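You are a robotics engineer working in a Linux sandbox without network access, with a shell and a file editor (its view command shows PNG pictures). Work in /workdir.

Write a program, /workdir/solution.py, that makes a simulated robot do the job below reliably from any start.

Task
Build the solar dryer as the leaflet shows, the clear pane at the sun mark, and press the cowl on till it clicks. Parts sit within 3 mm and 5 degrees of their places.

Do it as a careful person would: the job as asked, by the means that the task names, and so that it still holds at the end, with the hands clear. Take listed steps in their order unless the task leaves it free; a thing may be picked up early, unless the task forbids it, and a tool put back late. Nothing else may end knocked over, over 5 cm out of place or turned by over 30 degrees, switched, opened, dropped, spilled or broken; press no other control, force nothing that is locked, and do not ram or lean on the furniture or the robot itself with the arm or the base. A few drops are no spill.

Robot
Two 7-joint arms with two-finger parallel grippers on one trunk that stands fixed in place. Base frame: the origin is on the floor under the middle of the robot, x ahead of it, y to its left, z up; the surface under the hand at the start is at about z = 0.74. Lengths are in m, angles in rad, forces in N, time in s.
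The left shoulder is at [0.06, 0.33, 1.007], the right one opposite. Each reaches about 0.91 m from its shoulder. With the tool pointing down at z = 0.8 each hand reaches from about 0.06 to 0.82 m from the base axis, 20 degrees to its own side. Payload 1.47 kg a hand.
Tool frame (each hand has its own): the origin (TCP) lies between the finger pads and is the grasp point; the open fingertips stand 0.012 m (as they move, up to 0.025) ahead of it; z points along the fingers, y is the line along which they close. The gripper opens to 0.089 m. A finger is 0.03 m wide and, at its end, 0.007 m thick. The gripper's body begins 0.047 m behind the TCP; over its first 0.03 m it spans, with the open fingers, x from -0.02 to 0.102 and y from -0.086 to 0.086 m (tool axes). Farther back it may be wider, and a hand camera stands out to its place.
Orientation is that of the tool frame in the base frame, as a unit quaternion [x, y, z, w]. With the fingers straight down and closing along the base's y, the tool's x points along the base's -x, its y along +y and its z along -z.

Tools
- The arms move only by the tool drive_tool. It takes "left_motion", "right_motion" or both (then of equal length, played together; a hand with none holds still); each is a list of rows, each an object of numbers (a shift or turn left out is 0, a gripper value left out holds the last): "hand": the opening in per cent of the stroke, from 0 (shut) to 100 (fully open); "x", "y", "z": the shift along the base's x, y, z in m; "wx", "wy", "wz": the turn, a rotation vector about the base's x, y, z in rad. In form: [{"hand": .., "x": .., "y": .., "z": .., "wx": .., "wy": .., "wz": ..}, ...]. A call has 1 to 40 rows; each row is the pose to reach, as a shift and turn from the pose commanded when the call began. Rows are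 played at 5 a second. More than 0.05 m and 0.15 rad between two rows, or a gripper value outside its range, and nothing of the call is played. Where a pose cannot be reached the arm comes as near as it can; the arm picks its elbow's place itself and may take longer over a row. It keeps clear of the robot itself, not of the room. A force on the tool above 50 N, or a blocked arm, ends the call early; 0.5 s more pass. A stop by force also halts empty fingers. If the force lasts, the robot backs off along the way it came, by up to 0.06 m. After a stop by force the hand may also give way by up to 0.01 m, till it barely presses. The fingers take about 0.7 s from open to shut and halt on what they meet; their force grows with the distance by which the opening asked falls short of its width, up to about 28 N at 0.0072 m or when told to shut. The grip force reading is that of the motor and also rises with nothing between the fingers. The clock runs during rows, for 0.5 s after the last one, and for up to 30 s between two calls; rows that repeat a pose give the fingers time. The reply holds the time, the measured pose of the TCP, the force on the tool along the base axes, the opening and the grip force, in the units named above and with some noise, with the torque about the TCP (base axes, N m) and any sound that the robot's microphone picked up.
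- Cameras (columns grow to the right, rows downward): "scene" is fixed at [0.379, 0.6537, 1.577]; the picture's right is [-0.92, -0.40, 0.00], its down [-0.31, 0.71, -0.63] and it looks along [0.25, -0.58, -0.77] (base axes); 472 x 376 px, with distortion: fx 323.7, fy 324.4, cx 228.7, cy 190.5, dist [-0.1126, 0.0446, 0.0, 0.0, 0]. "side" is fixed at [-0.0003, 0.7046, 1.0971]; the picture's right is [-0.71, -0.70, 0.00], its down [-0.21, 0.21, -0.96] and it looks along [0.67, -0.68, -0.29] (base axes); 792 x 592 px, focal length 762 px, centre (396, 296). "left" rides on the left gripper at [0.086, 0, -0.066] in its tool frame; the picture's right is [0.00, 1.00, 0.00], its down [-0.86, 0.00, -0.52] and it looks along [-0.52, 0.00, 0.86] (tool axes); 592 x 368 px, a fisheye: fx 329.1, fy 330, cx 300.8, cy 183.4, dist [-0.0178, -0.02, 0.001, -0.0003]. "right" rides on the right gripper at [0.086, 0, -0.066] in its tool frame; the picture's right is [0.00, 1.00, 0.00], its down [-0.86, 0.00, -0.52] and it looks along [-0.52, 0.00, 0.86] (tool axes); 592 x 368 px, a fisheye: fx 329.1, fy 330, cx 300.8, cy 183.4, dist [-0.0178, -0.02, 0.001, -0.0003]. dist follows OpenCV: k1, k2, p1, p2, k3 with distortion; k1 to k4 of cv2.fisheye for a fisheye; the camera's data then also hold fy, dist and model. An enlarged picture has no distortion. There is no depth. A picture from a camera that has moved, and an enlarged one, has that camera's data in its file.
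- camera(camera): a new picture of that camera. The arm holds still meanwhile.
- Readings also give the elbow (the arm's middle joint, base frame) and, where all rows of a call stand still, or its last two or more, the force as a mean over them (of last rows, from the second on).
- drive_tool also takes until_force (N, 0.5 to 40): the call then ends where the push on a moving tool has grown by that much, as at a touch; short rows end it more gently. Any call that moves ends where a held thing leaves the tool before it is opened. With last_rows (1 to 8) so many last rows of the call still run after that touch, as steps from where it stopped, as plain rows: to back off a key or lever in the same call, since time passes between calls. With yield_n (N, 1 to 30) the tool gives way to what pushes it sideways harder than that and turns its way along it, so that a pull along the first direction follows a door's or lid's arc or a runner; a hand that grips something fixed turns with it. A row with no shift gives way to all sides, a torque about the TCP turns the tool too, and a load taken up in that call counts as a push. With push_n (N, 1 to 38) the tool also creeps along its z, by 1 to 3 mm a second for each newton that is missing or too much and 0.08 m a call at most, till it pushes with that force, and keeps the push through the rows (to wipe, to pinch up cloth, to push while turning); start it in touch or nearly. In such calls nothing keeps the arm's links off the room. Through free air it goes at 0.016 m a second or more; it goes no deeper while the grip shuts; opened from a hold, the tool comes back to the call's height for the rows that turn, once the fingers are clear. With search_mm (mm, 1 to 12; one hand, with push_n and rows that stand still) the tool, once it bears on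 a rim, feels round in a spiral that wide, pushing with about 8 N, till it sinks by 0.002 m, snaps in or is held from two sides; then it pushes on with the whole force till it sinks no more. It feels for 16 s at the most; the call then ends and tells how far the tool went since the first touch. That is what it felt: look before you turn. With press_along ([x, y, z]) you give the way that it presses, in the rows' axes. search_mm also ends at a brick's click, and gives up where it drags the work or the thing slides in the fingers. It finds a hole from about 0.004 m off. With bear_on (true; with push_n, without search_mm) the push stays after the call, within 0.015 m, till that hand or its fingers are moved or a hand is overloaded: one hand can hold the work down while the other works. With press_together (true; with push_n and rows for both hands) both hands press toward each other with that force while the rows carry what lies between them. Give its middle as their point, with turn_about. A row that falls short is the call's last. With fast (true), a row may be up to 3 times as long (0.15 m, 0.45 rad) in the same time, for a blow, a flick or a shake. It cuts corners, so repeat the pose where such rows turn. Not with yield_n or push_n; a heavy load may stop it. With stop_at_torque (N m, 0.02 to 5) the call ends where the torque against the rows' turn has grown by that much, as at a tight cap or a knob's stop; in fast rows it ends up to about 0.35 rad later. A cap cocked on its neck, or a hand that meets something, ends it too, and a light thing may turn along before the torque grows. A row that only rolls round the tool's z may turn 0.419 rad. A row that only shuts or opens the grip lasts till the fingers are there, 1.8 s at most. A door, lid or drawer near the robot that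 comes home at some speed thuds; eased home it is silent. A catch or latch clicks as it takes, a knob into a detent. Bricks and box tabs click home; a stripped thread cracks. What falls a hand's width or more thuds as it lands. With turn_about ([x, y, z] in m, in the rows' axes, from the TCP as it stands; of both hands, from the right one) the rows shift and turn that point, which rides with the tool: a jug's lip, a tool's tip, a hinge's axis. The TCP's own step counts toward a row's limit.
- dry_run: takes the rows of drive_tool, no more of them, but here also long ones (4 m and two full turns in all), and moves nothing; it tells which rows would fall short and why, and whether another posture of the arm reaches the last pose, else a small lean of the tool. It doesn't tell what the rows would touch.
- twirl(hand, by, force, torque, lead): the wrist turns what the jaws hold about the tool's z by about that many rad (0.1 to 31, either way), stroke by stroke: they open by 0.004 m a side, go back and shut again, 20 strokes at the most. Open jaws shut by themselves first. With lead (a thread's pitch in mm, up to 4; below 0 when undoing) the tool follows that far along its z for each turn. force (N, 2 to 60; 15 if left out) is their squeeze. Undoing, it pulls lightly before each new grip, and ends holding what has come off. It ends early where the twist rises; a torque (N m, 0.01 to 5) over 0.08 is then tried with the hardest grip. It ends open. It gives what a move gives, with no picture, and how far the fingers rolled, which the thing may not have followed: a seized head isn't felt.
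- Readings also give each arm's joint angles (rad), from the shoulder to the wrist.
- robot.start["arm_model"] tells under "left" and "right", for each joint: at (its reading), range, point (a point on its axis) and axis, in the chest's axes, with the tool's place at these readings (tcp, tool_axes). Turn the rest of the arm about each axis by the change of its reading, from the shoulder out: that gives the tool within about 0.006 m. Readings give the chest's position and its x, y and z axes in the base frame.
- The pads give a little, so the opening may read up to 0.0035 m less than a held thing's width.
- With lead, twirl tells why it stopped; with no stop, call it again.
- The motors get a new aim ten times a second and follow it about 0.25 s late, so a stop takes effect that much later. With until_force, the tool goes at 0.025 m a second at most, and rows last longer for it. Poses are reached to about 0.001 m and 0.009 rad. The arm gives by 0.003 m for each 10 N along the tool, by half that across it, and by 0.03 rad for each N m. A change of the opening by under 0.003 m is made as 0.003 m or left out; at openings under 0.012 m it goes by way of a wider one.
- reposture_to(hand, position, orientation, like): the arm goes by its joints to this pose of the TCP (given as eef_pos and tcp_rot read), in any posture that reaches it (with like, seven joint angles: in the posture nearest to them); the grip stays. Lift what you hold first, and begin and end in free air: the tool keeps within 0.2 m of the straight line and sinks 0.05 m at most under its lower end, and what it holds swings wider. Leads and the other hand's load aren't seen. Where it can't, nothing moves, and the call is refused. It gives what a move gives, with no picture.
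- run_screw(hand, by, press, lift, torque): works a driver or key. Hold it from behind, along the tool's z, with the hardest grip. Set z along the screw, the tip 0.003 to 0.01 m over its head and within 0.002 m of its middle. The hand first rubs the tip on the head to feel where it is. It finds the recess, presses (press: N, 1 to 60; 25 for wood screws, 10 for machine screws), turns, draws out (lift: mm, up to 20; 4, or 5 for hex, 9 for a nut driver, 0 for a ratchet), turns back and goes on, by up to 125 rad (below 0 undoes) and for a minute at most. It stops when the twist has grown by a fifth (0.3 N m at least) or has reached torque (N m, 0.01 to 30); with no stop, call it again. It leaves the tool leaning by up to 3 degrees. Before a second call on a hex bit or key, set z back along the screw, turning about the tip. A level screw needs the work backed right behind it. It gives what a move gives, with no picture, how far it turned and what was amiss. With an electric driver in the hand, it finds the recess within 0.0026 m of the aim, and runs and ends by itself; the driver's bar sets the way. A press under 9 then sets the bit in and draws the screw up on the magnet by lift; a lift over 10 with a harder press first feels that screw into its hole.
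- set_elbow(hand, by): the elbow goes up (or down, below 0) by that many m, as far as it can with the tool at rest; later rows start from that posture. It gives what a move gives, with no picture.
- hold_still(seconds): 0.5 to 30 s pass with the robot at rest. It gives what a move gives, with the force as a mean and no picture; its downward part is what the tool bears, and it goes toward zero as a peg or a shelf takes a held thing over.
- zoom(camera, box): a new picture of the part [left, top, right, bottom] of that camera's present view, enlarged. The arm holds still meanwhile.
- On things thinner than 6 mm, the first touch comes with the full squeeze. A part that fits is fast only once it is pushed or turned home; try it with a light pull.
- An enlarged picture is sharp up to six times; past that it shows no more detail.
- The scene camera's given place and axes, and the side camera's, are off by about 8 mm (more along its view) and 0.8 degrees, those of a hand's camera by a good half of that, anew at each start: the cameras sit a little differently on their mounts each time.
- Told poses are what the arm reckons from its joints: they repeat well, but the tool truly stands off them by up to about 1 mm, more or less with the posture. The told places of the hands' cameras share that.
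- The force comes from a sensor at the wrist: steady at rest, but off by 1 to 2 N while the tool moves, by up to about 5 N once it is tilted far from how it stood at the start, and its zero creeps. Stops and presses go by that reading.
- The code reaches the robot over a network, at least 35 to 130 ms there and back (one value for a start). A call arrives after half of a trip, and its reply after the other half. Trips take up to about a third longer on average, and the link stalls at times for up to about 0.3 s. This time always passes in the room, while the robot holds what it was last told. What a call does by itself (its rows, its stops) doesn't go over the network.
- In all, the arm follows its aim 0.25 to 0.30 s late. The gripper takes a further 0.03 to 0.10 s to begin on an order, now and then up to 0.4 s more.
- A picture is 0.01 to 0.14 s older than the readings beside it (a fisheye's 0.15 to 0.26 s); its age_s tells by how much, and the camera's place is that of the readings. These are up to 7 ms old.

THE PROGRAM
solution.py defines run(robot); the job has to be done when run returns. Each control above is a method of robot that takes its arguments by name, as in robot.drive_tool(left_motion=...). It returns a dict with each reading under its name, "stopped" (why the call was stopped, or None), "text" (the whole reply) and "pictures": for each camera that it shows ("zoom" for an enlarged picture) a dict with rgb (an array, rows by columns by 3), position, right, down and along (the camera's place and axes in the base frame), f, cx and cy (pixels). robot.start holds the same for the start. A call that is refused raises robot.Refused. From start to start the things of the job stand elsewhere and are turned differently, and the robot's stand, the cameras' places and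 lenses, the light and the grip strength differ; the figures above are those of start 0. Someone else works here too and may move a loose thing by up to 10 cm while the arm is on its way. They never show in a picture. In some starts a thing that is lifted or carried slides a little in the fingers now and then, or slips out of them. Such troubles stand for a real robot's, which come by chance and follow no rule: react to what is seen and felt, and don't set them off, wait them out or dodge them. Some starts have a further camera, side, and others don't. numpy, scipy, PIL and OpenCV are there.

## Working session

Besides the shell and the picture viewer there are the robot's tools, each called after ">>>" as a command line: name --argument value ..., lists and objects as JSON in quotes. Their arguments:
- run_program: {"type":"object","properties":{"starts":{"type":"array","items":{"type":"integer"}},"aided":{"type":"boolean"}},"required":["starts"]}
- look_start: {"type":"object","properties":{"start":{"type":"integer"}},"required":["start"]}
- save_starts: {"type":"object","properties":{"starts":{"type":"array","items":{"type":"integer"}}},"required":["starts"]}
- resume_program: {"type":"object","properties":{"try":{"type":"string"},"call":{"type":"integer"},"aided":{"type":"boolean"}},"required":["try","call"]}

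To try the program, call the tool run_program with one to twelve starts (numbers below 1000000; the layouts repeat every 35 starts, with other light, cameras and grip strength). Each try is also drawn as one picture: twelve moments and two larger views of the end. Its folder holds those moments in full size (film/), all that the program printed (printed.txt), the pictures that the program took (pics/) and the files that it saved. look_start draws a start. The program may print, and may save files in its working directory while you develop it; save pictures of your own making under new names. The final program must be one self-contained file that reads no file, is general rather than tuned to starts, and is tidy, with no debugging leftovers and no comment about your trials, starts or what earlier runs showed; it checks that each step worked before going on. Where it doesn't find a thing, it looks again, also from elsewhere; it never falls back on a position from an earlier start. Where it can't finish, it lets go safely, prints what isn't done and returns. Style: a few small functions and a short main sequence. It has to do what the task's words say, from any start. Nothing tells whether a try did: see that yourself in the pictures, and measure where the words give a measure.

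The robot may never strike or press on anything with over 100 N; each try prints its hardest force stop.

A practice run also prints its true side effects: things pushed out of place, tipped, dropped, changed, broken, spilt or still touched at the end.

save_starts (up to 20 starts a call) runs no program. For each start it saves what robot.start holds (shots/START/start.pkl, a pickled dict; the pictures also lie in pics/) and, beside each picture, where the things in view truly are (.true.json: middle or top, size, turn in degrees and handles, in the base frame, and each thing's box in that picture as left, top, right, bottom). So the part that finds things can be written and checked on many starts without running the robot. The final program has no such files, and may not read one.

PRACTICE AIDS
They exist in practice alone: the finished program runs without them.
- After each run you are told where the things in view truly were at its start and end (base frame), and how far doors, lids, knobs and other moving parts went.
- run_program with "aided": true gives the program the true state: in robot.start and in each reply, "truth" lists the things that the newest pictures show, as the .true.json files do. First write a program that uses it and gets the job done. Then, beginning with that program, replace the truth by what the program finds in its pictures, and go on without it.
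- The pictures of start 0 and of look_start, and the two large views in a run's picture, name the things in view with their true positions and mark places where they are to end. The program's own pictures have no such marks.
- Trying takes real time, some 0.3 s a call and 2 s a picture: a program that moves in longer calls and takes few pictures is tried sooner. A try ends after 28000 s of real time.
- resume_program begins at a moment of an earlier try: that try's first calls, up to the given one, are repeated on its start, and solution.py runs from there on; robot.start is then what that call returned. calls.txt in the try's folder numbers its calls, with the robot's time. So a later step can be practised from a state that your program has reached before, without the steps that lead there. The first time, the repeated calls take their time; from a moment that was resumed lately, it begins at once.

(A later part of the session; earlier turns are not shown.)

```bash
cd /workdir && tail -n 90 solution.py; ls -t runs 2>/dev/null | head -20
```

```text
        raise Trouble(f"the {seat.name} does not sit right")
    if seat.shape is COWL and not clicked:
        free_the_pipe(bench, seat)
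        raise Trouble("the cowl did not click")
    seat.done = True


# ---------------------------------------------------------------- the job

def put_away(bench, thing):
    """Sets a held thing down where it came from or on a free place. Returns whether it did."""
    places = itertools.islice(free_places(bench, thing, thing.middle[:2], keep_off=[Thing(YARD, bench.base.pose)]), 8)
    for seat in [thing.origin] * bool(thing.origin) + [on_table(thing.shape, T) for T, in places]:
        with contextlib.suppress(Trouble):
            plan = holds(thing.carrier, thing.grip) and choose(bench, [thing], seat)
            if plan:
                set_down(bench, plan)
                return True
    return False


def lay_down(bench, thing):
    """Lowers a thing that cannot be stood up onto a free place, till it touches."""
    arm = thing.carrier
    for T, in free_places(bench, thing, (0.55, 0.3 * arm.sign), keep_off=[Thing(YARD, bench.base.pose)]):
        over = tool(T[:3, 3] + UP * 0.35, 0, 15)
        if arm.strain(over, raised(over, -0.3)) < 1:
            with contextlib.suppress(Trouble):
                fly(bench, arm, over)
            break
    arm.move(raised(arm.aim, -0.5), step=0.005, force=5)


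def free_hands(bench, keep=False):
    """Puts away what a hand holds and takes both hands out of the way. It may keep what cannot be stood up."""
    for thing in bench.held():
        arm = thing.carrier
        with contextlib.suppress(Trouble):
            park(bench, bench.other(arm))
        arm.settle()
        if not (keep and thing.shape is THERMOMETER) and put_away(bench, thing) or keep and holds(arm, thing.grip):
            continue
        if holds(arm, thing.grip):
            lay_down(bench, thing)
        let_go(thing)
        thing.forget()
    for arm in bench.arms:
        with contextlib.suppress(Trouble):
            park(bench, arm)


def look_for_base(bench):
    base = bench.base
    arm = bench.nearest_arm(base)
    arm = bench.other(arm) if bench.held(arm) else arm
    over = flat(*base.pose[:3, 3], arm.heading_to(base.pose[:3, 3])) @ tool((-0.16, 0, 0.36), 0, 38)
    fly(bench, arm, over)
    if not sight(bench, arm, base):
        find_again(bench, base)


def insist(bench, step, *arguments):
    """Does a step; if that goes wrong, frees the hands, looks again and starts the step anew."""
    for tries_left in range(5, -1, -1):
        try:
            for thing in bench.things:
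                if thing.lost:
                    find_again(bench, thing)
            return step(bench, *arguments)
        except (Trouble, ValueError) as trouble:
            if not tries_left:
                raise
            print(f"Trying again: {trouble}.")
            free_hands(bench, keep=step is mount and tries_left > 2)
            with contextlib.suppress(Trouble):
                look_for_base(bench)


def run(robot):
    bench, seats = Bench(robot), []
    try:
        get_bearings(bench)
        seats = leaflet(bench)
        insist(bench, set_up_base)
        for seat in seats:
            insist(bench, mount, seat, seats)
        print("The solar dryer is built.")
    except (Trouble, ValueError, robot.Refused) as trouble:
        print(f"Stopped: {trouble}. Not done: {', '.join(seat.name for seat in seats if not seat.done) or 'all'}.")
    free_hands(bench)
035_start28
035_start34
035_start29
035_start31
035_start30
035_start32
035_start33
034_start23
034_start26
034_start24
034_start25
034_start22
034_start21
034_start27
034_start20
033_start123
033_start140
033_start143
033_start124
033_start122
```

```bash
cd /workdir && for d in runs/034_* runs/035_*; do echo "== $d: $(tr '\n' '|' < $d/printed.txt | cut -c1-400)"; done; ls runs/035_start28; grep -niE "stop|force|block" runs/035_start28/calls.txt | head -20; head -5 runs/035_start28/calls.txt
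```

```text
== runs/034_start20: The solar dryer is built.|
== runs/034_start21: The solar dryer is built.|
== runs/034_start22: Trying again: the sieve was not gripped.|The solar dryer is built.|
== runs/034_start23: The solar dryer is built.|
== runs/034_start24: Trying again: the roof has moved.|The solar dryer is built.|
== runs/034_start25: Trying again: the thermometer does not sit right.|The solar dryer is built.|
== runs/034_start26: Trying again: the lower sieve does not sit right.|The solar dryer is built.|
== runs/034_start27: The solar dryer is built.|
== runs/035_start28: Trying again: the sieve slipped out.|The solar dryer is built.|
== runs/035_start29: The solar dryer is built.|
== runs/035_start30: The solar dryer is built.|
== runs/035_start31: The solar dryer is built.|
== runs/035_start32: The solar dryer is built.|
== runs/035_start33: The solar dryer is built.|
== runs/035_start34: Trying again: the black panel slipped out.|The solar dryer is built.|
calls.txt
film
film.png
pics
printed.txt
solution.py
1 2.7 s reposture_to
2 7.4 s reposture_to
3 7.8 s camera
4 9.3 s reposture_to
5 9.7 s camera
```

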